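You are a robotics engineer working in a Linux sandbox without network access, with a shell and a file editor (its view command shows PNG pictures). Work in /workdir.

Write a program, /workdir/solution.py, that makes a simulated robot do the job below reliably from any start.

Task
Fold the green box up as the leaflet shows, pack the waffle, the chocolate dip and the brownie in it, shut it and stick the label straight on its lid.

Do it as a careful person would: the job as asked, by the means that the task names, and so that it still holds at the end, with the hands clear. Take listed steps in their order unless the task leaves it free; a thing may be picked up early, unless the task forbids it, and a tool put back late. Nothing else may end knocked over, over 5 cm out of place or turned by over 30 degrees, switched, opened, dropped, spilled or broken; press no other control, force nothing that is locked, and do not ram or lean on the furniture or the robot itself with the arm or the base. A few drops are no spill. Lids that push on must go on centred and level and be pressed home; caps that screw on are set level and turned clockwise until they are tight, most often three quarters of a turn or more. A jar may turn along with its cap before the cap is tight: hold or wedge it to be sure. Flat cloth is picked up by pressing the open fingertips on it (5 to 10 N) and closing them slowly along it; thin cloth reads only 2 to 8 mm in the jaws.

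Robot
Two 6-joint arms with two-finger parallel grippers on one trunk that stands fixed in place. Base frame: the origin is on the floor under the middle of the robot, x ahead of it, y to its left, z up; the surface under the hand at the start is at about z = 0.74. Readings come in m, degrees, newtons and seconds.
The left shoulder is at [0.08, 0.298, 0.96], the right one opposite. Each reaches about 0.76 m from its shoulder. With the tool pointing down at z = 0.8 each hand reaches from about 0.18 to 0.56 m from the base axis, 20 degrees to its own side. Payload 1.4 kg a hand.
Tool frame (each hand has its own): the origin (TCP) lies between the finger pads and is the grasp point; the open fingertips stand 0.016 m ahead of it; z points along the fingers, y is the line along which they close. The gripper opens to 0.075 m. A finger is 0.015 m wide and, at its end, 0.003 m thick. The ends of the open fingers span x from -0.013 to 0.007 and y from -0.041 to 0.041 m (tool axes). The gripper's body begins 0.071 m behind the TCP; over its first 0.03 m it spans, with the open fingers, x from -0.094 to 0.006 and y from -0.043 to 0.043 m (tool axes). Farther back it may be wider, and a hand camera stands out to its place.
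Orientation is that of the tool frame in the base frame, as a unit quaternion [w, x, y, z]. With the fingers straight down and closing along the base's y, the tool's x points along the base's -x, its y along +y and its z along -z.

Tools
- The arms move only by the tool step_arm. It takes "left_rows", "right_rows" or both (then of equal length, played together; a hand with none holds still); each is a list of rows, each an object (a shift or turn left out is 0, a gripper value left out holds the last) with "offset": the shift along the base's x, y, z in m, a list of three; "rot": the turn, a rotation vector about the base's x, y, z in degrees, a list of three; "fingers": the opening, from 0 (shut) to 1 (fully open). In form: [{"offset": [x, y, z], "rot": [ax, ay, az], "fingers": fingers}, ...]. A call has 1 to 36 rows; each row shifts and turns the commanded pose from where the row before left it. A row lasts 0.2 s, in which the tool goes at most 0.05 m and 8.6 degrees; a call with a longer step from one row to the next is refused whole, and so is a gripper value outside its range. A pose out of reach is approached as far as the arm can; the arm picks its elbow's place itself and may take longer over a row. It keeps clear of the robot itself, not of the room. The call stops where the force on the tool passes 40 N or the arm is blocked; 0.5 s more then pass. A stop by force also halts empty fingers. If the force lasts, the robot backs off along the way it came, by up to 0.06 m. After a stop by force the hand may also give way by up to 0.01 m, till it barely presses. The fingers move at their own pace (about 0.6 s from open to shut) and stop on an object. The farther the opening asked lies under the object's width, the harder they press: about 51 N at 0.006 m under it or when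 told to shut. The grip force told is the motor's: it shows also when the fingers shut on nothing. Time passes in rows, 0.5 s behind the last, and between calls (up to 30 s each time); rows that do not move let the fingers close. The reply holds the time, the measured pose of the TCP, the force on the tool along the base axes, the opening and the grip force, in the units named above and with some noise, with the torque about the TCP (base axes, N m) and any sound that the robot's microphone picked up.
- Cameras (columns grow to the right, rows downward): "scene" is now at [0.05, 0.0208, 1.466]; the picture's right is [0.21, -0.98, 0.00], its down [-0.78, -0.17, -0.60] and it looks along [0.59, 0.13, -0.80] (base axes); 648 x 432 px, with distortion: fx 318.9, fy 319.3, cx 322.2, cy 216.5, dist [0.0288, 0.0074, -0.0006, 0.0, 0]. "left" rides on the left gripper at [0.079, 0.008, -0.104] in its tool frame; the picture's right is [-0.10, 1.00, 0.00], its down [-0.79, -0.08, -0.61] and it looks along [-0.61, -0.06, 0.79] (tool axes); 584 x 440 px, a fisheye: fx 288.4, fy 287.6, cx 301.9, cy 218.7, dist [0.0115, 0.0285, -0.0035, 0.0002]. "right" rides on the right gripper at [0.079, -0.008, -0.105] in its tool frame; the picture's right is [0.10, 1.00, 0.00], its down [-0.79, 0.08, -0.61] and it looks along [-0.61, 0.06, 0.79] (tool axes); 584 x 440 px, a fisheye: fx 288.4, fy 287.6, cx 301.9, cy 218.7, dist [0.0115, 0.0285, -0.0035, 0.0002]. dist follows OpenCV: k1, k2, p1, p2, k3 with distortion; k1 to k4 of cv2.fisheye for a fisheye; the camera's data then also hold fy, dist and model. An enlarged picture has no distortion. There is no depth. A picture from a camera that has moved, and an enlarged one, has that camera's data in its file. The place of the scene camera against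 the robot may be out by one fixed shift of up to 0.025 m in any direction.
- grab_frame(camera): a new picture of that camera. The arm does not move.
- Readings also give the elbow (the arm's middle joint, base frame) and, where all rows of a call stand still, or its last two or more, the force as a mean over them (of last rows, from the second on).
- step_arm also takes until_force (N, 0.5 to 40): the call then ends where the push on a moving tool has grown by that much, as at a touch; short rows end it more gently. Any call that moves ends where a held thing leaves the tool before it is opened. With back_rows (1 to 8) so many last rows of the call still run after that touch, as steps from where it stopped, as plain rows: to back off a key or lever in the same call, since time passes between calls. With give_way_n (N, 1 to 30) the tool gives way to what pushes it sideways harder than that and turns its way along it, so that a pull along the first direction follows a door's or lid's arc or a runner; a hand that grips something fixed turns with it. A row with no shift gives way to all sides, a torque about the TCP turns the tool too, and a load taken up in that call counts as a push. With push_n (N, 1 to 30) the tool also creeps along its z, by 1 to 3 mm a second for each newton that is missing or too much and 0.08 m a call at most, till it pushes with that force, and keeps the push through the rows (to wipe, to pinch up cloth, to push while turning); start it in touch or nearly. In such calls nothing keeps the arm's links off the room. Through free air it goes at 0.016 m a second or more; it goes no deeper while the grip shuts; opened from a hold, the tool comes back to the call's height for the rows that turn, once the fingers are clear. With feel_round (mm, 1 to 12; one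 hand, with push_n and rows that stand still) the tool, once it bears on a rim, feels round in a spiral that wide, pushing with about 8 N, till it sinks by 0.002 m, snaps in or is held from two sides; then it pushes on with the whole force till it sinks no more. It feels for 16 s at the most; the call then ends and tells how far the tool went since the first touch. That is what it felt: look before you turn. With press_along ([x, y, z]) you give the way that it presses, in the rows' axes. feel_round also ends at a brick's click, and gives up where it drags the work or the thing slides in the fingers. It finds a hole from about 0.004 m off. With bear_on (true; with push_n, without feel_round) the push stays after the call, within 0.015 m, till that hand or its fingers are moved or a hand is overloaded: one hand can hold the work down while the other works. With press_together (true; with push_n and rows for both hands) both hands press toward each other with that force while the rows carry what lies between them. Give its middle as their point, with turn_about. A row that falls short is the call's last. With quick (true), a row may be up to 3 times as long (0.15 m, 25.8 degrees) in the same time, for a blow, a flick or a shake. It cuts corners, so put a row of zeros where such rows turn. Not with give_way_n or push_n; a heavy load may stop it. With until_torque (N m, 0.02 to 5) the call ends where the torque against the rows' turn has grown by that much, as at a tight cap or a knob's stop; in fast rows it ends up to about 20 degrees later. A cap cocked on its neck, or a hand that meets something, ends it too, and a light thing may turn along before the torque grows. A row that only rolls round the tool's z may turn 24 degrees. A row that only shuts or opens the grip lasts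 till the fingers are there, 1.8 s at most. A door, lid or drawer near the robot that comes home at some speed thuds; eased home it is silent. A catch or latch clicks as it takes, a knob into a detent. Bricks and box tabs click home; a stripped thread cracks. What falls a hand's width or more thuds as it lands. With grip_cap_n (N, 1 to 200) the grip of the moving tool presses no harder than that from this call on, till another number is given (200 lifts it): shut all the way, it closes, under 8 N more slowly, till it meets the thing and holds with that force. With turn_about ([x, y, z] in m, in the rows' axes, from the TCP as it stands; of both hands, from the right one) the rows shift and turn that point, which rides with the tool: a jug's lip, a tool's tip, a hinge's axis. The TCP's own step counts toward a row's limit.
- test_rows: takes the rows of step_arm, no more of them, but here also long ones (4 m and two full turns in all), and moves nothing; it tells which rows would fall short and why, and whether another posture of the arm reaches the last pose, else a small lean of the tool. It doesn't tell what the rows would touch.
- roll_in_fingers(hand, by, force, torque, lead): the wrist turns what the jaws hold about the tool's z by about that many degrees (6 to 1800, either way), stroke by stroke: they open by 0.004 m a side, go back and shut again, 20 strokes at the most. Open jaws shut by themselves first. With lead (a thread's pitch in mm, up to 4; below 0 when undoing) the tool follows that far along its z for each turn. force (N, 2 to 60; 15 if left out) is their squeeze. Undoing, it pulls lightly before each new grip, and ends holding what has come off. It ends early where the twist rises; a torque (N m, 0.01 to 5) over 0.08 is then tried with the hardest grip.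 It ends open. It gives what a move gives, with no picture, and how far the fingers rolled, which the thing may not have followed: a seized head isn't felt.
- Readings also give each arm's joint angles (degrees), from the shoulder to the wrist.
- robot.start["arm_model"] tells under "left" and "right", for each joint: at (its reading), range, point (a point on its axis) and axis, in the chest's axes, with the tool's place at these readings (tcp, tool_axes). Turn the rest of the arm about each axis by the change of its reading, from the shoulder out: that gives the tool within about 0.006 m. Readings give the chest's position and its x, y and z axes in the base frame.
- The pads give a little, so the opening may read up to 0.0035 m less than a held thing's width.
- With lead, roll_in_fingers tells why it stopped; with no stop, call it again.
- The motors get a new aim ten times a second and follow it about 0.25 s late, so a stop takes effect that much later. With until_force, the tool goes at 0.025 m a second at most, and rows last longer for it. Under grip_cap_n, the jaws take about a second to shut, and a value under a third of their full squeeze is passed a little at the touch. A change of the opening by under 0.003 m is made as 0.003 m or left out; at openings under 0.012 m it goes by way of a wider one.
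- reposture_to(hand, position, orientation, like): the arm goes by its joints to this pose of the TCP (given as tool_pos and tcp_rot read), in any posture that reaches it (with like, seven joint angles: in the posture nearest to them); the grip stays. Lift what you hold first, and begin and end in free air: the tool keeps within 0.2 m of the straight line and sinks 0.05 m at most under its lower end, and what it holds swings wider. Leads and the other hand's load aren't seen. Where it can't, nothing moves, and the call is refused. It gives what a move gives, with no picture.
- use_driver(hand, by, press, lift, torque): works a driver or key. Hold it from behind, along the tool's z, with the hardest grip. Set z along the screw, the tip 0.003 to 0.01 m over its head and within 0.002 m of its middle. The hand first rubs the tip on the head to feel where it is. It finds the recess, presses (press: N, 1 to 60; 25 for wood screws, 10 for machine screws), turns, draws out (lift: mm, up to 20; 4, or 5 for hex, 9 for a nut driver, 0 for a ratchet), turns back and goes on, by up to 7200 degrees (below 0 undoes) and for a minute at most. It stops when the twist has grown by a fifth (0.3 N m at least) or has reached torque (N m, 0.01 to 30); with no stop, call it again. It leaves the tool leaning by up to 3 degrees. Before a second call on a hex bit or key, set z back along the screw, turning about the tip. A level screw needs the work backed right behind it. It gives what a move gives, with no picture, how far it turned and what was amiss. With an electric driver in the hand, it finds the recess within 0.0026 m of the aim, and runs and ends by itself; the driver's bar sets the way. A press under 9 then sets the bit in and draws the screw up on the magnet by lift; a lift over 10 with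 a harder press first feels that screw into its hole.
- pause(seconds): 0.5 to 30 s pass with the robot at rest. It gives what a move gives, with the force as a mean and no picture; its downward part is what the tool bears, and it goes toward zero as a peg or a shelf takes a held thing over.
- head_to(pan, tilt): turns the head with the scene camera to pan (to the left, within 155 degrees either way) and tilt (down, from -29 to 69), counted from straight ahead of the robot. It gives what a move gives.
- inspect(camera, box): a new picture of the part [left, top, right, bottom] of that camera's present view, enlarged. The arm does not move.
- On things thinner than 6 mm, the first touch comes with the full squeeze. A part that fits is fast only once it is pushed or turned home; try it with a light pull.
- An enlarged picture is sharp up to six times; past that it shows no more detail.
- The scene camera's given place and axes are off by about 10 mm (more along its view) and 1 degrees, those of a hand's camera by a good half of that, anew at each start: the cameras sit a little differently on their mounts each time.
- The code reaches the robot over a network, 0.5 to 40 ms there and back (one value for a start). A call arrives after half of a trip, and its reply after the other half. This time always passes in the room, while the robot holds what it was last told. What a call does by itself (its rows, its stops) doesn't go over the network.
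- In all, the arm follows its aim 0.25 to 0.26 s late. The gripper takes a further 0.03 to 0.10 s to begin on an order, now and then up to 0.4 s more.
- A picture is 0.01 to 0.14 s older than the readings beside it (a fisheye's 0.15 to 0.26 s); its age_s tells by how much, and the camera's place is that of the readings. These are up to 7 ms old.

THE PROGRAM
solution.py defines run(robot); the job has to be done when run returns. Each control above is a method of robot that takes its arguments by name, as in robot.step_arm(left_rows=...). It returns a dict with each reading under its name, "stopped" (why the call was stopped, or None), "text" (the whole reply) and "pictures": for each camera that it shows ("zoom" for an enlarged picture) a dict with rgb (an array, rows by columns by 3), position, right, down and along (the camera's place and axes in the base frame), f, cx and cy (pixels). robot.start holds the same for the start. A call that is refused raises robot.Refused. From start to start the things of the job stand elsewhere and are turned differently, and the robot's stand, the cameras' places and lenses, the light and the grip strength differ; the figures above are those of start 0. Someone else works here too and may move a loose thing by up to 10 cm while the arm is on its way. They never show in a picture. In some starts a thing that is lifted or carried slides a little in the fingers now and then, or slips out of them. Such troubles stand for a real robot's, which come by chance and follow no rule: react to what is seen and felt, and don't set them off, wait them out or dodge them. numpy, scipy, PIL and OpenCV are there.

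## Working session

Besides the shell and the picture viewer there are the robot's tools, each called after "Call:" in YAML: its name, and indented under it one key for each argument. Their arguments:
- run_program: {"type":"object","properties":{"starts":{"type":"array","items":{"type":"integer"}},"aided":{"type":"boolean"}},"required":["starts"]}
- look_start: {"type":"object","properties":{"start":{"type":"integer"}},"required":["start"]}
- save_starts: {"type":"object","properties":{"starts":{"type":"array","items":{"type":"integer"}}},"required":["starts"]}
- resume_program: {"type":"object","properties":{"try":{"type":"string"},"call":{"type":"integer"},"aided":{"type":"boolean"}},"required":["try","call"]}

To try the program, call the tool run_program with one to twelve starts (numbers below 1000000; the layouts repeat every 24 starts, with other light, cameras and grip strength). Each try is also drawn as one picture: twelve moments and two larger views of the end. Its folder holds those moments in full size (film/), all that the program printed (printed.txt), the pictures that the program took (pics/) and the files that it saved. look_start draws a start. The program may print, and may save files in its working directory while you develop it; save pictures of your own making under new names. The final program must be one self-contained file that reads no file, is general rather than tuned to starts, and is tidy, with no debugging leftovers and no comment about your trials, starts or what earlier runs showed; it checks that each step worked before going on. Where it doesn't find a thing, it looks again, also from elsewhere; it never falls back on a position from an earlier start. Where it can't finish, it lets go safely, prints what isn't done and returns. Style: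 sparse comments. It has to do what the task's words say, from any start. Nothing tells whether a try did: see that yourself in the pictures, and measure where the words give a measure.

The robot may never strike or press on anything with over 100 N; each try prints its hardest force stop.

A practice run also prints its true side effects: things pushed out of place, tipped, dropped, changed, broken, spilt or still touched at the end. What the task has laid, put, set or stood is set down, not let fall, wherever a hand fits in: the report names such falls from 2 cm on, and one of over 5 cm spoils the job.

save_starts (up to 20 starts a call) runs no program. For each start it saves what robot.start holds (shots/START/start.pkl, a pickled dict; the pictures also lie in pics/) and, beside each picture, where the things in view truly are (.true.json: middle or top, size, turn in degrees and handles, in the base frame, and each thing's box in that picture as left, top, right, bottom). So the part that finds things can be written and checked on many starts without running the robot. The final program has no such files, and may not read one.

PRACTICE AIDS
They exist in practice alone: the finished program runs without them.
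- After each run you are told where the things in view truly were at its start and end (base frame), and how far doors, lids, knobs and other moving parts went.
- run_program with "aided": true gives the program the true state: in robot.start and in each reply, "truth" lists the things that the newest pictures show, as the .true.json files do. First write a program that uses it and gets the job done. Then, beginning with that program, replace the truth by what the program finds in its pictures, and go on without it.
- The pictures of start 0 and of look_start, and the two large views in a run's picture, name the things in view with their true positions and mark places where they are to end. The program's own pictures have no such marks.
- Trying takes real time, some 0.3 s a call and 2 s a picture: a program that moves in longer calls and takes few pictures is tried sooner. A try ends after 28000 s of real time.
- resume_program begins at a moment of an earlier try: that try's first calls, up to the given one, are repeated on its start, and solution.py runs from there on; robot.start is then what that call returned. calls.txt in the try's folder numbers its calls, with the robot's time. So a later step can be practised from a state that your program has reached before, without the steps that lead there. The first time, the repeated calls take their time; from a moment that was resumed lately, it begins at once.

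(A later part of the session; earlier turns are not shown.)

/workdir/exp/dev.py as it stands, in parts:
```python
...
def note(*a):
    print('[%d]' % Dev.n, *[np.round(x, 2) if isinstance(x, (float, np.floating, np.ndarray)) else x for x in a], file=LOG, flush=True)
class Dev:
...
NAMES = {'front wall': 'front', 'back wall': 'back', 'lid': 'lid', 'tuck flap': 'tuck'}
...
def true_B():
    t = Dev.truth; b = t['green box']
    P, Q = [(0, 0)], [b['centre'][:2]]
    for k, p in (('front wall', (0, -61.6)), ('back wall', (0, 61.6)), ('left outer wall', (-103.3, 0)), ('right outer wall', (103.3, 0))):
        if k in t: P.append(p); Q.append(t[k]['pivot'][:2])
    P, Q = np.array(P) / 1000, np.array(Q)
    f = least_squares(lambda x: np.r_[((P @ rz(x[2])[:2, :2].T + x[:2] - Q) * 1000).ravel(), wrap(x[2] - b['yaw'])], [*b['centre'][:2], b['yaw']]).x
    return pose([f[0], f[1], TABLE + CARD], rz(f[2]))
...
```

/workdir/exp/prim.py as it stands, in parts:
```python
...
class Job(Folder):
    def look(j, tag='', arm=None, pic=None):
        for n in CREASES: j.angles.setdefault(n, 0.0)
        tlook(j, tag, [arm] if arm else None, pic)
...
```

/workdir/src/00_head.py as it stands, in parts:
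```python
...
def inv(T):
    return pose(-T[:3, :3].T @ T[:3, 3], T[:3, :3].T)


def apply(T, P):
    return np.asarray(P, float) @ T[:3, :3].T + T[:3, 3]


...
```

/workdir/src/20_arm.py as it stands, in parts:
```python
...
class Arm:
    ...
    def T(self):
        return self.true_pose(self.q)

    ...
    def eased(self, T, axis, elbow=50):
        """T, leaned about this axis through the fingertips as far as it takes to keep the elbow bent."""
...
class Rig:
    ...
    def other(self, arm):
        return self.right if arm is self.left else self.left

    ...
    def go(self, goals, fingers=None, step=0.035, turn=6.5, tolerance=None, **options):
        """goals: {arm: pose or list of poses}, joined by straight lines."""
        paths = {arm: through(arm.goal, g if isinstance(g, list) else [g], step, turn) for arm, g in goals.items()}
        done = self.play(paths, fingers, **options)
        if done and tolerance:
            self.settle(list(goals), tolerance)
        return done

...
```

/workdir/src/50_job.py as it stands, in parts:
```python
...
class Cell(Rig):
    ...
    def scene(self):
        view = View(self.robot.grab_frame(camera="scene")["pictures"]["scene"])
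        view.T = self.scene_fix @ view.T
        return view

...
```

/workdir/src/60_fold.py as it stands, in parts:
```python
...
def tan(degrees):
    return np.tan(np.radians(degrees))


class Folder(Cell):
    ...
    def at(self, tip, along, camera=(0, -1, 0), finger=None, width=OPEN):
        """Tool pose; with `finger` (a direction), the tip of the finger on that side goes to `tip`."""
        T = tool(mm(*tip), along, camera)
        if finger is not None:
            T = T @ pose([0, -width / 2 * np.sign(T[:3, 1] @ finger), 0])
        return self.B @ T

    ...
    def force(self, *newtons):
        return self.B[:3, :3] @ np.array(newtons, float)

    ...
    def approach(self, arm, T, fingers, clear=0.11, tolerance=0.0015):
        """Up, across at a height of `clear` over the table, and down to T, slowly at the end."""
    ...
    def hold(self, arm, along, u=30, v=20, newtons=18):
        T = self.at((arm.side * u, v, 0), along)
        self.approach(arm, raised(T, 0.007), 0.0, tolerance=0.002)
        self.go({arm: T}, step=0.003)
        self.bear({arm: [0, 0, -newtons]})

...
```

```bash
cd /workdir && cat src/60_fold.py
```

```text
# ---------------------------------------------------------------- folding

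OPEN = 0.075


def polar(degrees, radius):
    return radius * np.cos(np.radians(degrees)), radius * np.sin(np.radians(degrees))


def tan(degrees):
    return np.tan(np.radians(degrees))


class Folder(Cell):
    """Moves that fold the box. Places are in mm in the box frame; s is -1 on the left and 1 on the right."""

    def at(self, tip, along, camera=(0, -1, 0), finger=None, width=OPEN):
        """Tool pose; with `finger` (a direction), the tip of the finger on that side goes to `tip`."""
        T = tool(mm(*tip), along, camera)
        if finger is not None:
            T = T @ pose([0, -width / 2 * np.sign(T[:3, 1] @ finger), 0])
        return self.B @ T

    def on_panel(self, name, angles, tip, along, camera):
        return panel_poses(self.B, angles)[name] @ tool(mm(*tip), along, camera)

    def force(self, *newtons):
        return self.B[:3, :3] @ np.array(newtons, float)

    def turning(self, T, point, axis, torque):
        """The force at the fingertips that puts this torque on a crease."""
        axis = self.force(*axis)
        lever = apply(T, TIP) - apply(self.B, mm(*point))
        lever -= axis * (lever @ axis)
        return torque * np.cross(axis, lever) / (lever @ lever)

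    def approach(self, arm, T, fingers, clear=0.11, tolerance=0.0015):
        """Up, across at a height of `clear` over the table, and down to T, slowly at the end."""
        def lifted(T):
            return arm.eased(raised(T, max(0.0, TABLE + clear - apply(T, TIP)[2])), self.B[:3, 0], 35)

        path = through(arm.goal, [lifted(arm.goal), lifted(T), raised(T, 0.025)], 0.035, 7.0)
        if self.play({arm: path + line(path[-1], T, 0.006)}, fingers, {arm: np.zeros(3)}) and tolerance:
            self.settle([arm], tolerance)

    def hold(self, arm, along, u=30, v=20, newtons=18):
        T = self.at((arm.side * u, v, 0), along)
        self.approach(arm, raised(T, 0.007), 0.0, tolerance=0.002)
        self.go({arm: T}, step=0.003)
        self.bear({arm: [0, 0, -newtons]})

    def let_go(self, arm, up=0.11):
        self.bear({arm: np.zeros(3)}, 3)
        self.go({arm: raised(arm.goal, up)})

    def edge_stroke(self, arm, crease, v, length, angle, last, reach):
        """Catches a side flap's edge with one pad and swings the flap up about its crease."""
        s, holder = arm.side, self.other(arm)
        hold = holder.load.copy()

        def pad(x, z):
            return arm.eased(self.at((s * (crease + x), v, z), (-s * tan(7), 0, -1), finger=(s, 0, 0)), self.B[:3, 0])

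        def push(points, newtons, step):
            inward = self.force(-s * newtons, 0, 0)
            self.go({arm: [pad(*p) for p in points]}, step=step, loads={arm: inward, holder: hold - 0.4 * inward})

        x, z = polar(angle, length)
        if z < 8:
            self.approach(arm, pad(x + 12, 4), 1.0)
            push([(x + 9, -2), (x + 6, -5)], 0, 0.003)
            push([(x - 4, -5)], 7, 0.002)
            self.look("edge", arm)
            push([(x - 4, -2), (x - 4, 1)], 4.5, 0.002)
            push([polar(a, length - 3) for a in (6, 12)], 4, 0.003)
            push([polar(a, length - 3) for a in (18, 25)], 1.5, 0.005)
        else:
            self.approach(arm, pad(x + 14, max(3, z - 15)), 1.0)
            push([(x - 4, max(3, z - 15))], 2, 0.004)
        push([polar(a, reach) for a in np.linspace(35, last, int(last - 35) // 10 + 1) if a > angle], 0, 0.008)
        return pad

    def crease_back_ear(self, arm):
        s, name = arm.side, "bear" + "LR"[arm.side > 0]
        pad = self.edge_stroke(arm, 100, 84, 56.3, self.angles[name], 175, 42)
        self.bear({arm: [0, 0, -6]})
        self.look("flat", arm)
        self.go({arm: [pad(*polar(a, r)) for a, r in ((160, 44), (130, 46), (100, 50), (80, 60), (80, 90))]},
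                step=0.015, loads={arm: np.zeros(3)})

    def lift_front_ear(self, arm):
        pad = self.edge_stroke(arm, 100, -90, 56.3, self.angles["fear" + "LR"[arm.side > 0]], 45, 45)
        self.go({arm: [pad(62, 25), pad(66, 60)]}, step=0.012)

    def lift_front_wall(self, arm):
        """Takes the raised ear as a handle, bends the front wall up by it and lays the ear flat again."""
        s, name = arm.side, "fear" + "LR"[arm.side > 0]

        def pinch(wall):
            return self.on_panel(name, {"front": wall, name: 55}, (s * 126, -92, -0.8), (-s, tan(11), 0), (0, -1, 0))

        T = pinch(0)
        lower = apply(inv(self.B), apply(T, TIP) - 0.015 * T[:3, 1] * np.sign(T[2, 1])) * 1000

        def under(x, z):
            return shifted(T, self.force(s * (100 + x) - lower[0], 0, z - lower[2]) / 1000)

        self.approach(arm, under(68, 5), 0.4)
        self.go({arm: [under(50, 5), under(40, 8), T]}, step=0.006)
        self.grip(arm, 0.0)
        self.go({arm: [pinch(a) for a in (10, 20, 30, 40, 50, 56, 45, 35, 25)]}, turn=4)
        self.grip(arm, 0.4)
        self.go({arm: arm.goal @ pose([0, 0, -0.045])})

    def flatten_front_ear(self, arm):
        s, name = arm.side, "fear" + "LR"[arm.side > 0]
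        wall = self.angles["front"] - 4

        def tip(w):
            p = apply(panel_poses(np.eye(4), {"front": wall, name: w})[name], mm(s * 146, -100, 1)) * 1000
            return self.at(p, (-s * 0.25, 0, -1))

        self.approach(arm, tip(45), 0.0, tolerance=None)
        self.go({arm: [tip(w) for w in (30, 15, 0, -8, -8, 15, 45)]}, step=0.005)

    def overbend_front_wall(self, arm):
        s = arm.side

        def tip(x, z, lean):
            return self.at((s * 40, -61.6 - x, z), (0, tan(lean), -1), (s, 0, 0))

        def arc(angles, radius, lean, torque):
            path = [tip(*polar(a, radius), lean) for a in angles]
            self.go({arm: path}, step=0.008, loads={arm: self.turning(path[-1], (0, -61.6, 0), (-1, 0, 0), torque)})

        first = self.angles["front"]
        x, z = polar(first, 67.7)
        self.approach(arm, tip(x + 20, max(6, z - 22), 25), 0.0)
        self.go({arm: tip(x - 3, max(6, z - 22), 25)}, step=0.006)
        for angles in ((20, 35), (50, 65), (80, 95), (110, 125)):
            if angles[0] > first - 5:
                arc(angles, 54, 24, 0.3 if angles[0] > 1.6 * first else 0.08)
        arc((135, 145), 56, 15, 0.4)
        for torque in (0.9, 1.15, 1.35, 1.55):
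            arc((163,), 56, 15, torque)
            _, y, z = apply(inv(self.B) @ arm.T, TIP) - mm(0, -61.6, 0)
            self.look("flat", arm)
            if np.degrees(np.arctan2(z, y)) < 18.5 or np.linalg.norm(arm.force) > 33:
                break
        self.go({arm: [tip(*polar(a, 54), 15) for a in (155, 140)]}, step=0.01, loads={arm: np.zeros(3)})
        self.go({arm: [tip(*polar(a, 54), 15) for a in (120, 100, 85)] + [tip(25, 60, 10), tip(25, 100, 10)]}, step=0.015)

    def crease_front_ear(self, arm):
        """Sweeps the upright ear round with a fingertip, low down so that the wall isn't pushed over."""
        s = arm.side

        def tip(w, z=10, off=4):
            (c, n), roll = polar(w, 1), np.interp(w, [10, 90], [70, 50])
            front, out = np.interp(w, [0, 40, 100, 150], [0.6, 0.45, 0, -0.3]), np.interp(w, [0, 60, 120, 170], [0, 0.25, 0.3, 0.2])
            ahead, inward = polar(roll, 1)
            return self.at((s * (100 + 43 * c + off * n), -61.6 + 43 * n - off * c, z), (-s * out, front, -1),
                           (-s * inward, -ahead, -front * ahead - out * inward))

        first = self.angles["fear" + "LR"[s > 0]] - 8
        self.approach(arm, tip(first, off=15), 0.0, tolerance=0.002)
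        for last, newtons in ((30, 2), (90, 2), (150, 2.5), (180, 3)):
            if last > first:
                c, n = polar(last, newtons)
                self.go({arm: [tip(w) for w in np.linspace(first, last, int(last - first) // 10 + 2)]}, step=0.01,
                        loads={arm: self.force(-s * n, c, 0)})
                first = last
        self.look("flat", arm)
        self.go({arm: [tip(w, z) for w, z in ((160, 12), (140, 30), (115, 50), (95, 70), (80, 100))]}, step=0.015,
                loads={arm: np.zeros(3)})

    def lift_side(self, arm):
        pad = self.edge_stroke(arm, 103.3, 0, 139.2, self.angles["outer" + "LR"[arm.side > 0]], 98, 122)
        self.look("up", arm)
        self.go({arm: [pad(*polar(a, r)) for a, r in ((70, 124), (55, 128), (42, 140), (40, 165), (50, 190))]}, step=0.02)

    def raise_back_wall(self, arm):
        """Pinches the back ear's corner lightly, so that it pivots between the pads, and carries it round."""
        s, name, holder = arm.side, "bear" + "LR"[arm.side > 0], self.other(arm)

        def pinch(wall):
            p = apply(panel_poses(np.eye(4), {"back": wall, name: 90})[name], mm(s * 146, 102, -0.8)) * 1000
            T = self.at(p, (0, tan(np.interp(wall, [0, 90], [12, 48])), -1))
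            return arm.eased(T, self.B[:3, 0]) @ pose(mm(-1, 0, 8))

        self.approach(arm, pinch(0), 0.4)
        self.grip(arm, 0.0, grip_cap_n=22)
        torque = 0.6
        for wall in (15, 30, 45, 60, 75, 90):
            pull = self.turning(pinch(wall), (0, 61.6, 0), (1, 0, 0), torque)
            self.go({arm: [pinch(wall - 7), pinch(wall)]}, step=0.005, loads={arm: pull, holder: [*(-0.7 * pull[:2]), -24]})
            torque = np.clip(torque + 6 * arm.lag @ unit(pull), 0.3, 1.1)
        self.play({arm: [arm.T] * 4}, loads={arm: [0, 0, -18], holder: np.zeros(3)})

    def right_front_wall(self, arm):
        def tip(v):
            return self.at((arm.side * 65, v, 50), (-arm.side * 0.2, tan(25), -1))

        self.approach(arm, tip(-90), 0.0, tolerance=None)
        self.go({arm: tip(-68)}, step=0.006, loads={arm: self.force(0, 2, 0)})
        self.look("righted", arm)
        self.go({arm: [tip(-85), raised(tip(-85), 0.05)]}, step=0.012, loads={arm: np.zeros(3)})

    def roll_side(self, arm):
        """One fingertip pushes the side up and over; the other then backs the outer wall while the jaws close."""
        s, width = arm.side, 0.05

        def tip(a, z, lean=30):
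            return self.at((s * a, -5, z), (-s * tan(lean), tan(25), -1), finger=(-s, 0, 0), width=width)

        def push(poses, a, z):
            self.go({arm: poses}, step=0.008, turn=3, loads={arm: self.force(s * a, 0, z)})

        def about(centre, radius, angle):
            return np.add(centre, polar(angle, radius))

        first = self.angles["outer" + "LR"[s > 0]]
        a, z = about((103.3, 0), 139.2, first)
        self.approach(arm, tip(a + 16, z - 22), width / OPEN, clear=0.16, tolerance=None)
        push([tip(*about((108, 0), 112, w)) for w in np.linspace(first + 5, 90, 6)], -1.5, 0)
        push([tip(*about((104, 68), 43, w)) for w in (105, 120, 135)], -3, -3)
        push([tip(*about((103, 70), 42, w)) for w in (150, 165, 180)], 0, -4)
        push([tip(60, 55, 20), tip(59, 40, 10), tip(64, 25, 0), tip(69, 14, -12)], 0, -2)
        self.grip(arm, 0.0, grip_cap_n=35)
        self.look("shut", arm)
        self.grip(arm, 0.0, grip_cap_n=10)
        self.go({arm: tip(75, 22, 0)}, step=0.004, turn=3, loads={arm: np.zeros(3)})
        self.clicks = 0
        for cap, down in ((10, 14), (16, 24), (22, 30)):
            self.grip(arm, 0.0, grip_cap_n=cap)
            self.bear({arm: [0, 0, -down]})
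            self.look("down %s" % self.clicks, arm)
            if self.clicks >= 2 and down > 20:
                break
        self.play({arm: [arm.T] * 3}, loads={arm: [0, 0, -15]})
        self.grip(arm, 0.0, grip_cap_n=40)

    def release(self, arm, fingers=0.42, back=0.09):
        """Opens the jaws and draws the hand back along the fingers."""
        self.play({arm: [arm.T] * 3}, loads={arm: np.zeros(3)})
        self.grip(arm, fingers, grip_cap_n=200)
        self.go({arm: arm.goal @ pose([0, 0, -back])})
```

```bash
cd /workdir && cat src/30_calib.py src/50_job.py exp/dev.py exp/prim.py exp/f1.py build.sh last.sh
```

```text
# ---------------------------------------------------------------- finding the blank, calibrating

def find_blank(view):
    """Rough pose of the flat blank, and how well its outline matches."""
    cell = 0.005
    xs, ys = np.arange(-0.2, 1.15, cell), np.arange(-0.85, 0.85, cell)
    grid = np.stack([*np.meshgrid(xs, ys), np.full((len(ys), len(xs)), TABLE)], -1)
    pixels = view.project(grid)
    green = ((view.sample(view.greenness, pixels) > 0.17) & view.within(pixels)).astype(np.float32)
    half, best = 66, (-1, None)
    for yaw in range(0, 360, 4):
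        shape = np.zeros((2 * half + 1,) * 2, np.uint8)
        for _, _, _, outline in PANELS.values():
            cv2.fillPoly(shape, [np.round((outline @ rz(yaw).T)[:, :2] / cell + half).astype(np.int32)], 1)
        rim = cv2.dilate(shape, np.ones((9, 9), np.uint8)) - shape
        score = cv2.matchTemplate(green, shape.astype(np.float32) - rim, cv2.TM_CCORR) / shape.sum()
        row, col = np.unravel_index(score.argmax(), score.shape)
        if score[row, col] > best[0]:
            best = score[row, col], pose([xs[col + half], ys[row + half], TABLE + CARD], rz(yaw))
    return best[1], best[0]


def outline_points(view, T, B, reach):
    """Where the blank's outline shows in the picture, near where it is expected."""
    P = apply(B, EDGE_POINT[EDGE_OPEN])
    p = view.project(P, T)
    along = view.project(P + 1e-3 * EDGE_ALONG[EDGE_OPEN] @ B[:3, :3].T, T) - p
    outward = view.project(P + 1e-3 * EDGE_OUT[EDGE_OPEN] @ B[:3, :3].T, T) - p
    n = np.c_[-along[:, 1], along[:, 0]] / (np.linalg.norm(along, axis=1, keepdims=True) + 1e-9)
    n *= np.sign(np.sum(n * outward, 1))[:, None]
    s = np.arange(-reach - 3, reach + 3.01, 0.5)
    scan = p[:, None] + n[:, None] * s[None, :, None]
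    green, hue, light = (view.sample(layer, scan) for layer in (view.green, view.greenness, view.light))
    fall = green[:, 4:-8] - green[:, 8:-4]
    onto_table = (hue[:, :-12] > 0.15) & (hue[:, 12:] < 0.12) & (light[:, 12:] > 0.75 * light[:, :-12])
    i = np.argmax(fall * onto_table, 1)
    k = np.arange(len(P))
    good = (fall[k, i] > 5) & onto_table[k, i] & view.within(p, 6) & (i > 0) & (i < fall.shape[1] - 1)
    i = np.clip(i, 1, fall.shape[1] - 2)
    a, b, c = fall[k, i - 1], fall[k, i], fall[k, i + 1]
    offset = s[6:-6][i] + 0.5 * np.clip(0.5 * (a - c) / np.minimum(a - 2 * b + c, -1e-6), -1, 1)
    return EDGE_POINT[EDGE_OPEN][good], (p + n * offset[:, None])[good], n[good]


def camera_from_blank(view, B, reaches=(30, 20, 10, 5, 3, 2)):
    """The camera's pose in the blank's frame, or None."""
    T = view.T
    for reach in reaches:
        P, seen, n = outline_points(view, T, B, reach)
        if len(P) < 60:
            return None
        P = apply(B, P)
        fit = least_squares(lambda x: np.r_[np.sum((view.project(P, nudge(T, x)) - seen) * n, 1), x * reach * 4],
                            np.zeros(6), loss="cauchy", f_scale=max(0.5, reach / 5), x_scale=[1, 1, 1, 4, 4, 4])
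        T = nudge(T, fit.x)
    return inv(B) @ T if len(P) > 120 and np.median(np.abs(fit.fun)) < 0.35 else None


TIP_SEEN = np.array([[0.0042, -0.0393, 0.016], [0.0042, 0.0393, 0.016]])


def fingertips(views, mount):
    """The two open fingertips' pixels in a hand camera."""
    light = np.median([v.light for v in views], 0)
    tips = []
    for guess in views[0].project(TIP_SEEN, mount):
        x, y = np.round(guess).astype(int)
        patch = cv2.resize(light[y - 28:y + 29, x - 28:x + 29], None, fx=4, fy=4, interpolation=cv2.INTER_CUBIC)
        dark = (patch < (np.percentile(patch, 3) + np.percentile(patch, 60)) / 2).astype(np.uint8)
        count, labels, stats, _ = cv2.connectedComponentsWithStats(dark)
        if count < 2:
            return None
        rows, cols = np.nonzero(labels == 1 + stats[1:, cv2.CC_STAT_AREA].argmax())
        if rows.min() < 4:
            return None
        tips.append((np.array([cols[rows < rows.min() + 6].mean(), rows.min() - 0.5]) + 0.5) / 4 - 0.5 + [x - 28, y - 28])
    return np.array(tips)


def calibrate(arms, sights, tips, scene_in_blank, scene_given, B):
    """Fit both arms' joint offsets, bases and camera mounts, and the blank's place, to the sights of the blank."""
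    flex = {arm: [arm.flex(q, way) for q, way, _, _ in sights[arm]] for arm in arms}

    def unpack(x):
        blank = pose(B[:3, 3] + [x[0], x[1], 0], expm([0, 0, x[2]]) @ B[:3, :3])
        parts = []
        for arm, y in zip(arms, x[3:].reshape(2, 18)):
            shoulder = pose(arm.chain.points[1])
            parts.append((y[:6], nudge(shoulder, y[6:12]) @ inv(shoulder), nudge(arm.mount, y[12:]), y))
        return blank, parts

    def difference(A, C):
        return np.r_[(A[:3, 3] - C[:3, 3]) * 1000, logm(A[:3, :3] @ C[:3, :3].T) * 180]

    def residuals(x):
        blank, parts = unpack(x)
        r = [difference(blank @ scene_in_blank, scene_given) * [0.05, 0.05, 0.05, 0.2, 0.2, 0.2]]
        for arm, (offsets, base, mount, y) in zip(arms, parts):
            for (q, _, seen, _), bend in zip(sights[arm], flex[arm]):
                r.append(difference(base @ arm.chain.fk(q + offsets + bend) @ mount, blank @ seen))
            if tips[arm] is not None:
                r.append((sights[arm][0][3].project(TIP_SEEN, mount) - tips[arm]).ravel())
            r.append(y * np.repeat([30, 30, 120, 60, 70, 70], 3))
        return np.concatenate(r)

    fit = least_squares(residuals, np.zeros(39), loss="soft_l1", x_scale=0.01)
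    blank, parts = unpack(fit.x)
    for arm, (offsets, base, mount, _) in zip(arms, parts):
        arm.offsets, arm.base, arm.mount = offsets, base, mount
        arm.goal = arm.true_pose(arm.aim)
    return blank, fit


def slid(B, x):
    return pose(B[:3, 3] + [x[0], x[1], 0], expm([0, 0, x[2]]) @ B[:3, :3])


def fit_flat(view, B, reaches=(20, 10, 5, 3)):
    """The flat blank's place on the table, refined from its outline; None if it isn't there."""
    for reach in reaches:
        P, seen, n = outline_points(view, view.T, B, reach)
        if len(P) < 60:
            return None
        fit = least_squares(lambda x: np.sum((view.project(apply(slid(B, x), P)) - seen) * n, 1),
                            np.zeros(3), loss="cauchy", f_scale=max(0.5, reach / 5), x_scale=[1, 1, 5])
        B = slid(B, fit.x)
    return B if np.median(np.abs(fit.fun)) < 1.0 else None
# ---------------------------------------------------------------- the job

def tool(tip, along, camera):
    """Tool pose with the fingertips at tip, the fingers along `along` and the camera's side toward `camera`."""
    z = unit(along)
    x = unit(np.asarray(camera, float) - z * np.dot(camera, z))
    R = np.array([x, np.cross(z, x), z]).T
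    return pose(np.asarray(tip, float) - R @ TIP, R)


def mm(*values):
    return np.array(values, float) / 1000


class Cell(Rig):
    """The robot with its cameras."""

    def __init__(self, robot):
        super().__init__(robot)
        self.scene_fix = np.eye(4)
        self.B = None
        self.angles = {}

    def rest_pose(self, arm):
        return pose([0.24, -0.47 * arm.side, 0.99], rz(-25 * arm.side) @ DOWN)

    def park(self, arms=None, fingers=None):
        goals = {}
        for arm in arms or self.arms:
            up = raised(arm.goal, max(0.0, 0.95 - arm.goal[2, 3]))
            goals[arm] = [up, self.rest_pose(arm)]
        self.go(goals, fingers, step=0.045, turn=7.5)

    def scene(self):
        view = View(self.robot.grab_frame(camera="scene")["pictures"]["scene"])
        view.T = self.scene_fix @ view.T
        return view

    def zoom(self, points, margin=12):
        """An enlarged scene picture of these points."""
        pixels = self.wide.project(points)
        low = np.maximum(pixels.min(0) - margin, 0)
        high = np.minimum(pixels.max(0) + margin, self.wide.size - 1)
        view = View(self.robot.inspect(camera="scene", box=[int(v) for v in (*low, *high)])["pictures"]["zoom"])
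        view.T = self.scene_fix @ view.T
        return view

    def hand_view(self, arm):
        view = View(self.robot.grab_frame(camera=arm.hand)["pictures"][arm.hand])
        view.T = arm.T @ arm.mount
        return view

    def sight_poses(self, arm, B):
        """Varied poses from which the hand's camera sees the blank."""
        rng = np.random.default_rng(3)
        middle = apply(B, mm(0, 50, 0))
        poses = []
        for roll in (-75, -50, -25, 0, 0, 25, 50, 75, 95):
            for _ in range(300):
                R = (rx(arm.side * rng.uniform(-5, 50)) @ ry(rng.uniform(-40, 15))
                     @ rz(arm.side * (roll + rng.uniform(-12, 12))) @ DOWN)
                T = pose([rng.uniform(0.28, 0.48), -arm.side * rng.uniform(-0.06, 0.2), rng.uniform(0.865, 0.90)], R)
                eye = T @ arm.mount
                look = eye[:3, 2]
                spot = eye[:3, 3] + look * (TABLE - eye[2, 3]) / min(look[2], -0.01)
                if (look[2] < -0.55 and eye[2, 3] > 0.9 and np.linalg.norm(spot - middle) < 0.15
                        and arm.reaches(line(poses[-1] if poses else self.rest_pose(arm), T, 0.1, 25)) is not None):
                    poses.append(T)
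                    break
        return poses

    def calibrate(self):
        self.robot.head_to(pan=0, tilt=57)
        self.park(fingers=1.0)
        self.scene_fix = np.eye(4)
        self.wide = self.scene()
        given = self.wide.T
        B, match = find_blank(self.wide)
        scene_in_blank = camera_from_blank(self.wide, B)
        if scene_in_blank is None:
            raise Trouble("the flat box was not found")
        sights, tips = {}, {}
        for arm in self.arms:
            sights[arm] = []
            for T in self.sight_poses(arm, B):
                self.play({arm: line(arm.goal, T, 0.045, 7.5) + [T]})
                view = self.hand_view(arm)
                seen = camera_from_blank(view, B)
                if seen is not None:
                    sights[arm].append((arm.q.copy(), arm.way.copy(), seen, view))
            self.park([arm])
            tips[arm] = fingertips([s[3] for s in sights[arm]], arm.mount)
        self.B, fit = calibrate(self.arms, sights, tips, scene_in_blank, given, B)
        self.scene_fix = self.B @ scene_in_blank @ inv(given)
        self.wide.T = self.scene_fix @ given
        note("calibrated", [len(s) for s in sights.values()], [t is not None for t in tips.values()], np.median(np.abs(fit.fun)))
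import pickle, base64, os, traceback, time, zlib
np.set_printoptions(linewidth=200, suppress=True, precision=1)
LOG = open('log.txt', 'w')
def note(*a):
    print('[%d]' % Dev.n, *[np.round(x, 2) if isinstance(x, (float, np.floating, np.ndarray)) else x for x in a], file=LOG, flush=True)
class Dev:
    n = 0
    moves = []
    job = None
    truth = {}
    def __init__(self, robot): self.r = robot; self.start = robot.start; self.Refused = robot.Refused
    def __getattr__(self, name):
        def call(**k):
            Dev.n += 1
            r = getattr(self.r, name)(**k)
            if r.get('stopped'): note('STOPPED', r['stopped'])
            extra = [l for l in r['text'].splitlines() if not l.startswith(('t:', 'left_', 'right_', 'chest', 'head pan', 'left joints', 'right joints'))]
            if name == 'step_arm' and extra: note('TEXT', extra)
            if name == 'step_arm' and Dev.job is not None:
                for a in Dev.job.arms:
                    if a.hand + '_rows' in k: Dev.moves.append((a.hand, a.told.copy(), read_pose(r, a.hand), read_joints(r, a.hand), r[a.hand + '_wrist_force'], r[a.hand + '_ft_torque'], a.aim.copy(), a.way.copy()))
            if 'truth' in r: Dev.truth = {t['name'].replace('green box ', ''): t for t in r['truth']}
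            return r
        return call
def ckpt(job, name):
    r = job.robot; job.robot = None; job.reply = None
    w = job.wide; keep = {k: w.__dict__.pop(k) for k in ('rgb', 'smooth', 'light', 'green', 'greenness') if k in w.__dict__}
    d = dict(job.__dict__); d['arms'] = [dict(a.__dict__, chain=a.chain.__dict__) for a in job.arms]; d.pop('left'); d.pop('right'); d['wide'] = dict(w.__dict__)
    pickle.dump((Dev.n, d), open('ck_%s.pkl' % name, 'wb')); job.robot = r; w.__dict__.update(keep)
    note('CKPT', name, 'call', Dev.n)
def restore(cls, robot, blob):
    Dev.n, d = pickle.loads(blob)
    job = cls.__new__(cls); job.__dict__.update(d); job.robot = robot; job.clicks = 0
    def mk(c, dd):
        o = c.__new__(c); o.__dict__.update(dd); return o
    job.arms = [mk(Arm, dict(dict(load=np.zeros(3), strain=np.zeros(6), contact=TIP), **dict(a, chain=mk(Chain, a['chain'])))) for a in d['arms']]; job.left, job.right = job.arms; job.wide = mk(View, d['wide'])
    return job
SHORT = {'front wall': 'F', 'back wall': 'B', 'lid': 'lid', 'tuck flap': 'tuck'}
for s_ in ('left', 'right'):
    for a_, b_ in (('front ear', 'fe'), ('back ear', 'be'), ('outer wall', 'o'), ('wall top', 't'), ('inner wall', 'i'), ('lid wing', 'w')): SHORT[s_ + ' ' + a_] = b_ + s_[0].upper()
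def truth_line():
    t = Dev.truth
    if 'green box' not in t: return ''
    b = t['green box']
    return 'box %s %.0f tilt %s | ' % (b['centre'], b['yaw'], b['tilt']) + ' '.join('%s=%.0f' % (SHORT[k], t[k]['now']) for k in SHORT if k in t and abs(t[k]['now'])>0.5)
def arm_line(job, arms=None):
    return ' '.join('%s tip %s err %s F %s w%.0f' % (a.hand[0], np.round(apply(inv(job.B) @ a.T, TIP) * 1000, 1), np.round(job.B[:3, :3].T @ (apply(a.T, TIP) - apply(a.goal, TIP)) * 1000, 1), np.round(job.B[:3, :3].T @ a.force), a.width * 1000) for a in (job.arms if arms is None else arms))
SNAPS = []
def snap(job, name, pts=None, cam=None, arms=None):
    if cam: v = job.hand_view(cam)
    else: v = job.zoom(apply(job.B, (np.array([[-200, -130, 0], [200, -130, 0], [-200, 150, 150], [200, 150, 150]]) if pts is None else np.array(pts)) / 1000))
    im = cv2.resize(v.rgb[:, :, ::-1], (648, 436)); im = (255 * (im / 255.) ** 0.7).astype(np.uint8)
    cv2.putText(im, name, (5, 20), 0, 0.7, (0, 255, 255), 2); SNAPS.append(im)
    note(name, truth_line(), arm_line(job, arms))
    return v
def sheet():
    for k in range(0, len(SNAPS), 9):
        ims = SNAPS[k:k + 9]; ims = ims + [np.zeros_like(ims[0])] * (-len(ims) % 3)
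        g = np.vstack([np.hstack(ims[i:i + 3]) for i in range(0, len(ims), 3)])
        cv2.imwrite('sheet%d.jpg' % (k // 9), cv2.resize(g, None, fx=0.8, fy=0.8, interpolation=cv2.INTER_AREA))
def run(robot):
    robot = Dev(robot); cls = globals().get('Job', Cell)
    try:
        job = restore(cls, robot, zlib.decompress(base64.b64decode(CK))) if 'CK' in globals() else cls(robot)
        Dev.job = job
        experiment(job)
    except Exception:
        note(traceback.format_exc())
    try: ckpt(job, 'end')
    except Exception: pass
    sheet(); pickle.dump(Dev.moves, open('moves.pkl', 'wb'))
def closeup(job, arm, name, point, half=22):
    v = View(job.robot.start['pictures'][arm.hand]) if False else None
    if not hasattr(job, 'fish'):
        w = job.hand_view(arm); job.fish = dict(f=w.f, c=w.c, model=w.model, dist=w.dist)
    w = View.__new__(View); w.__dict__.update(job.fish)
    p = w.project(np.array([point]), arm.mount)[0]
    r = job.robot.inspect(camera=arm.hand, box=[int(p[0] - half * 1.5), int(p[1] - half), int(p[0] + half * 1.5), int(p[1] + half)])
    im = cv2.resize(np.asarray(r['pictures']['zoom']['rgb'])[:, :, ::-1], (648, 436)); im = (255 * (im / 255.) ** 0.6).astype(np.uint8)
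    cv2.putText(im, name, (5, 20), 0, 0.7, (0, 255, 255), 2); SNAPS.append(im)
NAMES = {'front wall': 'front', 'back wall': 'back', 'lid': 'lid', 'tuck flap': 'tuck'}
for s_, c_ in (('left', 'L'), ('right', 'R')):
    for a_, b_ in (('front ear', 'fear'), ('back ear', 'bear'), ('outer wall', 'outer'), ('wall top', 'top'), ('inner wall', 'inner'), ('lid wing', 'wing')): NAMES[s_ + ' ' + a_] = b_ + c_
def true_B():
    t = Dev.truth; b = t['green box']
    P, Q = [(0, 0)], [b['centre'][:2]]
    for k, p in (('front wall', (0, -61.6)), ('back wall', (0, 61.6)), ('left outer wall', (-103.3, 0)), ('right outer wall', (103.3, 0))):
        if k in t: P.append(p); Q.append(t[k]['pivot'][:2])
    P, Q = np.array(P) / 1000, np.array(Q)
    f = least_squares(lambda x: np.r_[((P @ rz(x[2])[:2, :2].T + x[:2] - Q) * 1000).ravel(), wrap(x[2] - b['yaw'])], [*b['centre'][:2], b['yaw']]).x
    return pose([f[0], f[1], TABLE + CARD], rz(f[2]))
def tlook(j, tag='', arms=None, pic=None):
    """dev: pose and angles from the truth"""
    if pic is None: j.scene()
    else: snap(j, tag, pic, arms=arms or [])
    if not hasattr(j, 'toff'): j.toff = j.B @ inv(true_B()); note('toff', j.toff[:3, 3] * 1000)
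    if 'green box' in Dev.truth: j.B = j.toff @ true_B()
    for k, n in NAMES.items():
        if k in Dev.truth: j.angles[n] = Dev.truth[k]['now']
    if pic is None: note(tag, truth_line(), arm_line(j, arms) if arms else '')
BOX=[[-190,-160,0],[190,-160,0],[-190,130,170],[190,130,170]]
class Job(Folder):
    def look(j, tag='', arm=None, pic=None):
        for n in CREASES: j.angles.setdefault(n, 0.0)
        tlook(j, tag, [arm] if arm else None, pic)
def slide_to(j, N):
    for k in range(4):
        j.look('slide'); d,a=gap(j.B,N)
        if d<0.005 and a<1.5: return
        G={a:j.at((137*a.side,0,0),[-0.35*a.side,0,-1],[a.side,-0.6,0]) for a in j.arms}
        j.go({a:[raised(G[a],0.06),raised(G[a],0.02)] for a in j.arms},0.0); j.go(G,step=0.005); j.bear({a:[0,0,-7] for a in j.arms})
        B=j.B; goal={a:N@inv(B)@G[a] for a in j.arms}
        j.go(goal,step=0.01,turn=2,loads={a:2.0*unit(goal[a][:3,3]-G[a][:3,3])+[0,0,-7] for a in j.arms})
        j.bear({a:[0,0,0] for a in j.arms},2); j.go({a:raised(a.goal,0.05) for a in j.arms})
def retry(j,f,arm,ok,n=3):
    for k in range(n):
        f(arm); j.look(f.__name__)
        if ok(): return
    raise Trouble(f.__name__)
TALL=[[-190,-160,0],[190,-160,0],[-190,130,260],[190,130,260]]
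def experiment(j):
    L,R=j.arms; A=j.angles; j.look()
    j.hold(R,(-0.55,0,-1)); j.look('held')
    retry(j,j.crease_back_ear,L,lambda:A['bearL']>85)
    retry(j,j.lift_front_ear,L,lambda:A['fearL']>9)
    retry(j,j.lift_front_wall,L,lambda:A['front']>15,1)
    retry(j,j.flatten_front_ear,L,lambda:A['fearL']<12,2); ckpt(j,'wall20')
    retry(j,j.overbend_front_wall,L,lambda:A['front']>84,2); ckpt(j,'wall90')
    retry(j,j.crease_front_ear,L,lambda:A['fearL']>86,2); ckpt(j,'earL')
    retry(j,j.lift_side,L,lambda:A['outerL']>25); ckpt(j,'sideL')
    j.let_go(R); j.park([R]); j.hold(L,(0.3,0.65,-1),23,17); j.look('held')
    retry(j,j.crease_back_ear,R,lambda:A['bearR']>85)
    retry(j,j.crease_front_ear,R,lambda:A['fearR']>86,2); ckpt(j,'earR')
    retry(j,j.lift_side,R,lambda:A['outerR']>25); ckpt(j,'sideR')
    j.right_front_wall(R); j.look('r')
    j.raise_back_wall(R); j.go({L:[L.goal@pose([0,0,-0.12])]}); j.look('free',R); ckpt(j,'free')
    if A['back']<80: return
    j.roll_side(L); ckpt(j,'left')
    j.release(R,0.25,0.07); j.look('rel',L,BOX); ckpt(j,'rel')
    j.roll_side(R); j.release(R); j.release(L); j.park(); j.look('end',None,TALL)
#!/bin/bash
# ./build.sh exp/x.py [checkpoint.pkl]
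cd /workdir; (for f in src/*.py exp/dev.py $1; do cat $f; echo; echo; done
if [ -n "$2" ]; then python3 -c "
import base64,zlib,pickle,sys
b=open('$2','rb').read(); print('CK=%r'%base64.b64encode(zlib.compress(b)).decode()); print('resume at call',pickle.loads(b)[0],file=sys.stderr)"; fi) > solution.py; python3 -m py_compile solution.py && echo built
#!/bin/bash
cd /workdir; d=$(ls -td runs/*/ | head -1); echo $d; cut -c1-${1:-260} $d/log.txt; rm -f tmp/sheet*.jpg; cp $d/sheet*.jpg tmp/ 2>/dev/null
```

```bash
cd /workdir && ./last.sh 300; ls runs | tail -20; cut -c1-250 runs/043_start0/log.txt; ls runs/044_start0
```

```text
runs/044_start0/
[71]  box [0.423, 0.035, 0.742] -87 tilt 0 |  
[75] held box [0.423, 0.035, 0.741] -87 tilt 0 |  
[80] edge box [0.423, 0.034, 0.741] -87 tilt 0 |  l tip [-117.2   86.2    1.8] err [-1.9  2.2  2.2] F [-10.  -4.   3.] w75
[86] flat box [0.423, 0.034, 0.741] -87 tilt 0 |  l tip [-26.5  83.7   2.2] err [-5.5 -0.3 -6. ] F [ 0. -1.  7.] w75
[88] crease_back_ear box [0.423, 0.034, 0.741] -87 tilt 0 |  
[96] edge box [0.423, 0.034, 0.741] -87 tilt 0 |  l tip [-116.7   88.     2.9] err [-1.6  4.   3.3] F [-10.  -4.   1.] w75
[102] flat box [0.423, 0.034, 0.741] -87 tilt 0 |  l tip [-26.1  82.7   2.5] err [-4.6 -1.3 -5.8] F [-2. -3.  7.] w75
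[104] crease_back_ear box [0.423, 0.034, 0.741] -87 tilt 0 |  
[112] edge box [0.423, 0.034, 0.741] -87 tilt 0 |  l tip [-117.1   85.     2.9] err [-2.1  1.   3.3] F [-10.  -5.   0.] w75
[118] flat box [0.423, 0.034, 0.741] -87 tilt 0 |  l tip [-26.2  84.    2.3] err [-5.3 -0.  -6. ] F [0. 0. 8.] w75
[120] crease_back_ear box [0.423, 0.034, 0.741] -87 tilt 0 |  
[120] Traceback (most recent call last):
  File "solution.py", line 1044, in run
    experiment(job)
    ~~~~~~~~~~^^^^^
  File "solution.py", line 1106, in experiment
    retry(j,j.crease_back_ear,L,lambda:A['bearL']>85)
    ~~~~~^^^^^^^^^^^^^^^^^^^^^^^^^^^^^^^^^^^^^^^^^^^^
  File "solution.py", line 1099, in retry
    raise Trouble(f.__name__)
<run_path>.Trouble: crease_back_ear

[120] CKPT end call 120
025_start0
026_start0
027_start0
028_start0
029_start0
030_start0
031_start0
032_start0
033_start0
034_start0
035_start0
036_start0
037_start0
038_start0
039_start0
040_start0
041_start0
042_start0
043_start0
044_start0
[71]  box [0.423, 0.035, 0.742] -87 tilt 0 |  
[75] held box [0.423, 0.035, 0.741] -87 tilt 0 |  
[81] flat box [0.423, 0.035, 0.741] -87 tilt 0 | beL=172 l tip [-22.3  86.4   8.1] err [-1.4  2.4 -0.1] F [1. 2. 9.] w75
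[83] crease_back_ear box [0.423, 0.035, 0.741] -87 tilt 0 | beL=92 
[89] lift_front_ear box [0.423, 0.034, 0.741] -87 tilt 0 | feL=4 
[95] lift_front_ear box [0.423, 0.034, 0.741] -87 tilt 0 | feL=14 
[106] lift_front_wall box [0.423, 0.035, 0.741] -87 tilt 0 | F=23 feL=29 
[109] flatten_front_ear box [0.423, 0.035, 0.741] -87 tilt 0 | F=17 feL=10 
[109] CKPT wall20 call 109
[120] flat box [0.424, 0.034, 0.741] -87 tilt 0 | F=154 feL=-50 beL=92 tL=1 feR=-50 beR=1 l tip [-39.2 -13.7  22.6] err [ 1.  -1.9 10.1] F [ 1. -5. 24.] w0
[123] overbend_front_wall box [0.424, 0.034, 0.741] -87 tilt 0 | F=82 feL=-36 beL=92 feR=-36 beR=1 
[131] flat box [0.424, 0.034, 0.741] -87 tilt 0 | F=82 feL=-36 beL=92 tL=1 feR=-36 beR=1 l tip [-40.8 -11.2  -0.3] err [ -0.8  -0.1 -12.9] F [ 0. -3. 13.] w0
[134] overbend_front_wall box [0.424, 0.034, 0.741] -87 tilt 0 | F=81 feL=-36 beL=92 feR=-36 beR=1 
[134] Traceback (most recent call last):
  File "solution.py", line 1032, in run
    experiment(job)
    ~~~~~~~~~~^^^^^
  File "solution.py", line 1098, in experiment
    retry(j,j.overbend_front_wall,L,lambda:A['front']>84,2); ckpt(j,'wall90')
    ~~~~~^^^^^^^^^^^^^^^^^^^^^^^^^^^^^^^^^^^^^^^^^^^^^^^^^^
  File "solution.py", line 1087, in retry
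    raise Trouble(f.__name__)
<run_path>.Trouble: overbend_front_wall

[134] CKPT end call 134
calls.txt
ck_end.pkl
film
film.png
log.txt
moves.pkl
pics
printed.txt
solution.py
```

```bash
cd /workdir && cat > exp/g1.py <<'EOF'
def trial(j, arm, name, crease, v, length, lean, N, over, down, step, top=11):
    s, holder = arm.side, j.other(arm)
    def pad(x, z):
        return arm.eased(j.at((s * (crease + x), v, z), (-s * tan(lean), 0, -1), finger=(s, 0, 0)), j.B[:3, 0])
    x = length
    inward = j.force(-s * N, 0, 0)
    j.go({arm: [pad(x + 12, 20), pad(x + 12, 4)]}, 1.0, step=0.01, loads={arm: np.zeros(3)})
    j.go({arm: [pad(x + 8, -2), pad(x + 4, -3)]}, step=0.003, loads={arm: [0, 0, -down]})
    j.go({arm: [pad(x - over, -3)]}, step=0.003, loads={arm: inward + [0, 0, -down]})
    p0 = apply(inv(j.B) @ arm.T, [0, 0.0375 * np.sign(arm.T[:3, 1] @ j.force(s, 0, 0)), 0.016]) * 1000; f0 = j.B[:3, :3].T @ arm.force
    j.go({arm: [pad(x - over, top)]}, step=step, loads={arm: inward})
    p1 = apply(inv(j.B) @ arm.T, [0, 0.0375 * np.sign(arm.T[:3, 1] @ j.force(s, 0, 0)), 0.016]) * 1000; f1 = j.B[:3, :3].T @ arm.force
    j.scene()
    k = [k for k, n in NAMES.items() if n == name][0]
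    if 'green box' in Dev.truth: j.B = j.toff @ true_B()
    note(name, 'lean %d N %.0f over %d down %d step %.0f' % (lean, N, over, down, step * 1000), '->', round(Dev.truth[k]['now'], 1), p0, np.round(f0), p1, np.round(f1), np.round(j.B[:2, 3] * 1000))
    j.go({arm: [pad(x + 12, top + 4)]}, step=0.01, loads={arm: np.zeros(3)})
def experiment(j):
    L,R=j.arms; A=j.angles; j.look()
    j.hold(R,(-0.55,0,-1)); j.look('held')
    j.approach(L, j.at((-130,84,30),(0,0,-1)),1.0)
    for rep in range(2):
        for lean,N,over,down,step in [(7,0,18,0,.003),(7,4,1,0,.003),(7,4,1,3,.003),(7,7,1,3,.003),(7,10,1,3,.003),(7,7,1,3,.007),(7,7,1,3,.0015),(0,7,1,3,.003),(12,7,1,3,.003),(3,5,8,2,.004)]:
            trial(j,L,'bearL',100,84,56.3,lean,N,over,down,step)
EOF
./build.sh "exp/prim.py exp/g1.py" runs/032_start0/ck_placed.pkl
```

```text
builtresume at call 70
```

Call:
resume_program:
  try: "runs/032_start0"
  call: 70
  aided: true

```text
start 0: the program ran to its end; ended at 235 s after 127 calls; force stops 0; side effects: waffle box is still touched; picture: runs/045_start0/film.png
truly, at the start (base frame, m): green box middle [0.432, 0.085, 0.741], turned -76.0 degrees; waffle middle [0.457, 0.403, 0.749], turned 129.0 degrees; green box inside top [0.435, 0.086, 0.743], turned -76.0 degrees; chocolate dip middle [0.32, 0.573, 0.748], turned -28.0 degrees; brownie middle [0.336, 0.398, 0.748], turned 170.0 degrees; label middle [0.402, -0.283, 0.815], turned -84.0 degrees; label feeder middle [0.439, -0.279, 0.777], turned -84.0 degrees; green box left inner wall middle [0.379, 0.29, 0.741], turned to 0.0 degrees (shut 90.0, open 0.0); green box left front ear middle [0.309, 0.185, 0.741], turned to -0.0 degrees (shut 90.0, open 0.0); green box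 left wall top middle [0.388, 0.255, 0.741], turned to 0.0 degrees (shut 90.0, open 0.0); green box left outer wall middle [0.397, 0.219, 0.741], turned to 0.0 degrees (shut 90.0, open 0.0); green box left back ear middle [0.491, 0.233, 0.741], turned to 0.0 degrees (shut 90.0, open 0.0); green box front wall middle [0.339, 0.062, 0.741], turned to 0.0 degrees (shut 90.0, open 0.0); green box right inner wall middle [0.485, -0.119, 0.741], turned to 0.0 degrees (shut 90.0, open 0.0); green box back wall middle [0.524, 0.109, 0.741], turned to -0.0 degrees (shut 90.0, open 0.0); green box right front ear middle [0.372, -0.062, 0.741], turned to -0.0 degrees (shut 90.0, open 0.0)
truly, at the end (base frame, m): green box middle [0.424, 0.031, 0.741], turned -87.0 degrees; waffle middle [0.457, 0.403, 0.749], turned 129.0 degrees; green box inside top [0.428, 0.031, 0.743], turned -87.0 degrees; chocolate dip middle [0.32, 0.573, 0.748], turned -28.0 degrees; brownie middle [0.336, 0.398, 0.748], turned 170.0 degrees; label middle [0.402, -0.283, 0.815], turned -84.0 degrees; green box left back ear middle [0.512, 0.162, 0.742], turned to 0.1 degrees (shut 90.0, open 0.0); green box back wall middle [0.52, 0.035, 0.741], turned to 0.0 degrees (shut 90.0, open 0.0); green box left outer wall middle [0.418, 0.168, 0.741], turned to -0.0 degrees (shut 90.0, open 0.0); green box left wall top middle [0.416, 0.205, 0.742], turned to 0.1 degrees (shut 90.0, open 0.0); green box right outer wall middle [0.43, -0.107, 0.741], turned to 0.0 degrees (shut 90.0, open 0.0); green box left inner wall middle [0.415, 0.242, 0.742], turned to -0.0 degrees (shut 90.0, open 0.0); green box left lid wing middle [0.609, 0.156, 0.742], turned to 0.0 degrees (shut 90.0, open 0.0); green box right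 back ear middle [0.524, -0.093, 0.742], turned to 0.0 degrees (shut 90.0, open 0.0); green box front wall middle [0.329, 0.026, 0.742], turned to 0.0 degrees (shut 90.0, open 0.0); green box right wall top middle [0.432, -0.144, 0.742], turned to 0.1 degrees (shut 90.0, open 0.0)
truly, parts that move: green box left inner wall turns from 90 (shut) to 0 (open) degrees: 0 at the start, 0 to 0 on the way, -0 at the end; green box left front ear turns from 90 (shut) to 0 (open) degrees: -0 at the start, -0 to -0 on the way, 0 at the end; green box left wall top turns from 90 (shut) to 0 (open) degrees: 0 at the start, 0 to 0.1 on the way, 0.1 at the end; green box left outer wall turns from 90 (shut) to 0 (open) degrees: 0 at the start, 0 to 0 on the way, -0 at the end; green box left back ear turns from 90 (shut) to 0 (open) degrees: 0 at the start, 0 to 10.4 on the way, 0.1 at the end; green box front wall turns from 90 (shut) to 0 (open) degrees: 0 at the start, 0 to 0 on the way, 0 at the end; green box right inner wall turns from 90 (shut) to 0 (open) degrees: 0 at the start, 0 to 0 on the way, -0 at the end; green box back wall turns from 90 (shut) to 0 (open) degrees: -0 at the start, -0 to 0.1 on the way, 0 at the end
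```

```bash
cd /workdir && ./last.sh 300
```

```text
runs/045_start0/
[71]  box [0.423, 0.035, 0.742] -87 tilt 0 |  
[75] held box [0.423, 0.035, 0.741] -87 tilt 0 |  
[82] bearL lean 7 N 0 over 18 down 0 step 3 -> 0.0 [-141.1   87.7   -0.8] [-3. -7.  0.] [-140.7   83.2    4.1] [ 0.  1. -2.] [419.  38.]
[88] bearL lean 7 N 4 over 1 down 0 step 3 -> 0.0 [-133.4   88.3    1.6] [-2. -6.  0.] [-132.7   85.2    5.9] [-0.  1. -2.] [419.  38.]
[94] bearL lean 7 N 4 over 1 down 3 step 3 -> 8.6 [-155.9   83.6   -3.2] [-6. -5.  3.] [-154.9   84.3    6. ] [-3.  2. -2.] [419.  38.]
[100] bearL lean 7 N 7 over 1 down 3 step 3 -> 6.7 [-153.4   84.2   -3.3] [-8. -3.  5.] [-153.1   85.     4. ] [-6.  1. -2.] [419.  37.]
[106] bearL lean 7 N 10 over 1 down 3 step 3 -> 10.4 [-152.1   82.8   -3.1] [-11.  -4.   5.] [-149.9   83.4    7.4] [-7.  2. -1.] [419.  35.]
[112] bearL lean 7 N 7 over 1 down 3 step 7 -> 6.3 [-154.9   83.    -3.3] [-7. -7.  4.] [-154.    83.4    3.5] [-6.  0. -2.] [419.  35.]
[118] bearL lean 7 N 7 over 1 down 3 step 2 -> 6.6 [-154.4   82.5   -3.3] [-10.  -5.   4.] [-153.8   82.8    4. ] [-5. -0. -2.] [419.  35.]
[124] bearL lean 0 N 7 over 1 down 3 step 3 -> 7.6 [-154.2   85.4   -2.5] [-10.  -4.   4.] [-153.7   86.2    5.2] [-6.  2. -1.] [420.  35.]
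[130] bearL lean 12 N 7 over 1 down 3 step 3 -> 8.1 [-154.4   82.8   -3. ] [-7. -7.  3.] [-153.7   83.7    5.6] [-5.  1. -2.] [420.  35.]
[136] bearL lean 3 N 5 over 8 down 2 step 4 -> 9.9 [-154.3   84.3   -3.4] [-8. -6.  2.] [-153.5   85.     6.4] [-4.  4. -2.] [420.  35.]
[142] bearL lean 7 N 0 over 18 down 0 step 3 -> 0.0 [-139.5   87.    -0.1] [-1. -6.  1.] [-140.6   83.8    5.7] [-1. -1. -1.] [419.  35.]
[148] bearL lean 7 N 4 over 1 down 0 step 3 -> 0.0 [-133.    88.6    2.5] [-1. -5. -0.] [-133.2   84.8    6.5] [ 0.  1. -2.] [419.  35.]
[154] bearL lean 7 N 4 over 1 down 3 step 3 -> 7.4 [-158.7   82.3   -3.2] [-5. -4.  4.] [-154.8   82.8    4.7] [-2.  1. -2.] [419.  35.]
[160] bearL lean 7 N 7 over 1 down 3 step 3 -> 9.3 [-154.5   82.8   -3.1] [-9. -6.  3.] [-153.5   83.5    6.6] [-4.  3. -1.] [419.  35.]
[166] bearL lean 7 N 10 over 1 down 3 step 3 -> 8.0 [-153.5   81.2   -2.9] [-12.  -6.   2.] [-152.8   81.8    5.4] [-8. -1. -2.] [420.  34.]
[172] bearL lean 7 N 7 over 1 down 3 step 7 -> 6.8 [-154.6   81.8   -3.1] [-8. -4.  3.] [-154.2   82.6    4.3] [-6. -0. -2.] [420.  34.]
[178] bearL lean 7 N 7 over 1 down 3 step 2 -> 7.8 [-154.9   80.9   -3.3] [-9. -6.  4.] [-154.2   81.6    5.2] [-6.  1. -2.] [420.  34.]
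[184] bearL lean 0 N 7 over 1 down 3 step 3 -> 7.8 [-154.4   85.    -2.4] [-9. -2.  5.] [-153.7   85.7    5.6] [-6.  1. -2.] [420.  34.]
[190] bearL lean 12 N 7 over 1 down 3 step 3 -> 8.2 [-154.8   83.1   -3. ] [-8. -4.  3.] [-154.2   83.6    5.9] [-6.  0. -2.] [420.  34.]
[196] bearL lean 3 N 5 over 8 down 2 step 4 -> 7.8 [-154.4   83.7   -3.4] [-8. -7.  2.] [-154.3   84.1    4.7] [-6.  1. -1.] [420.  34.]
[197] CKPT end call 197
```

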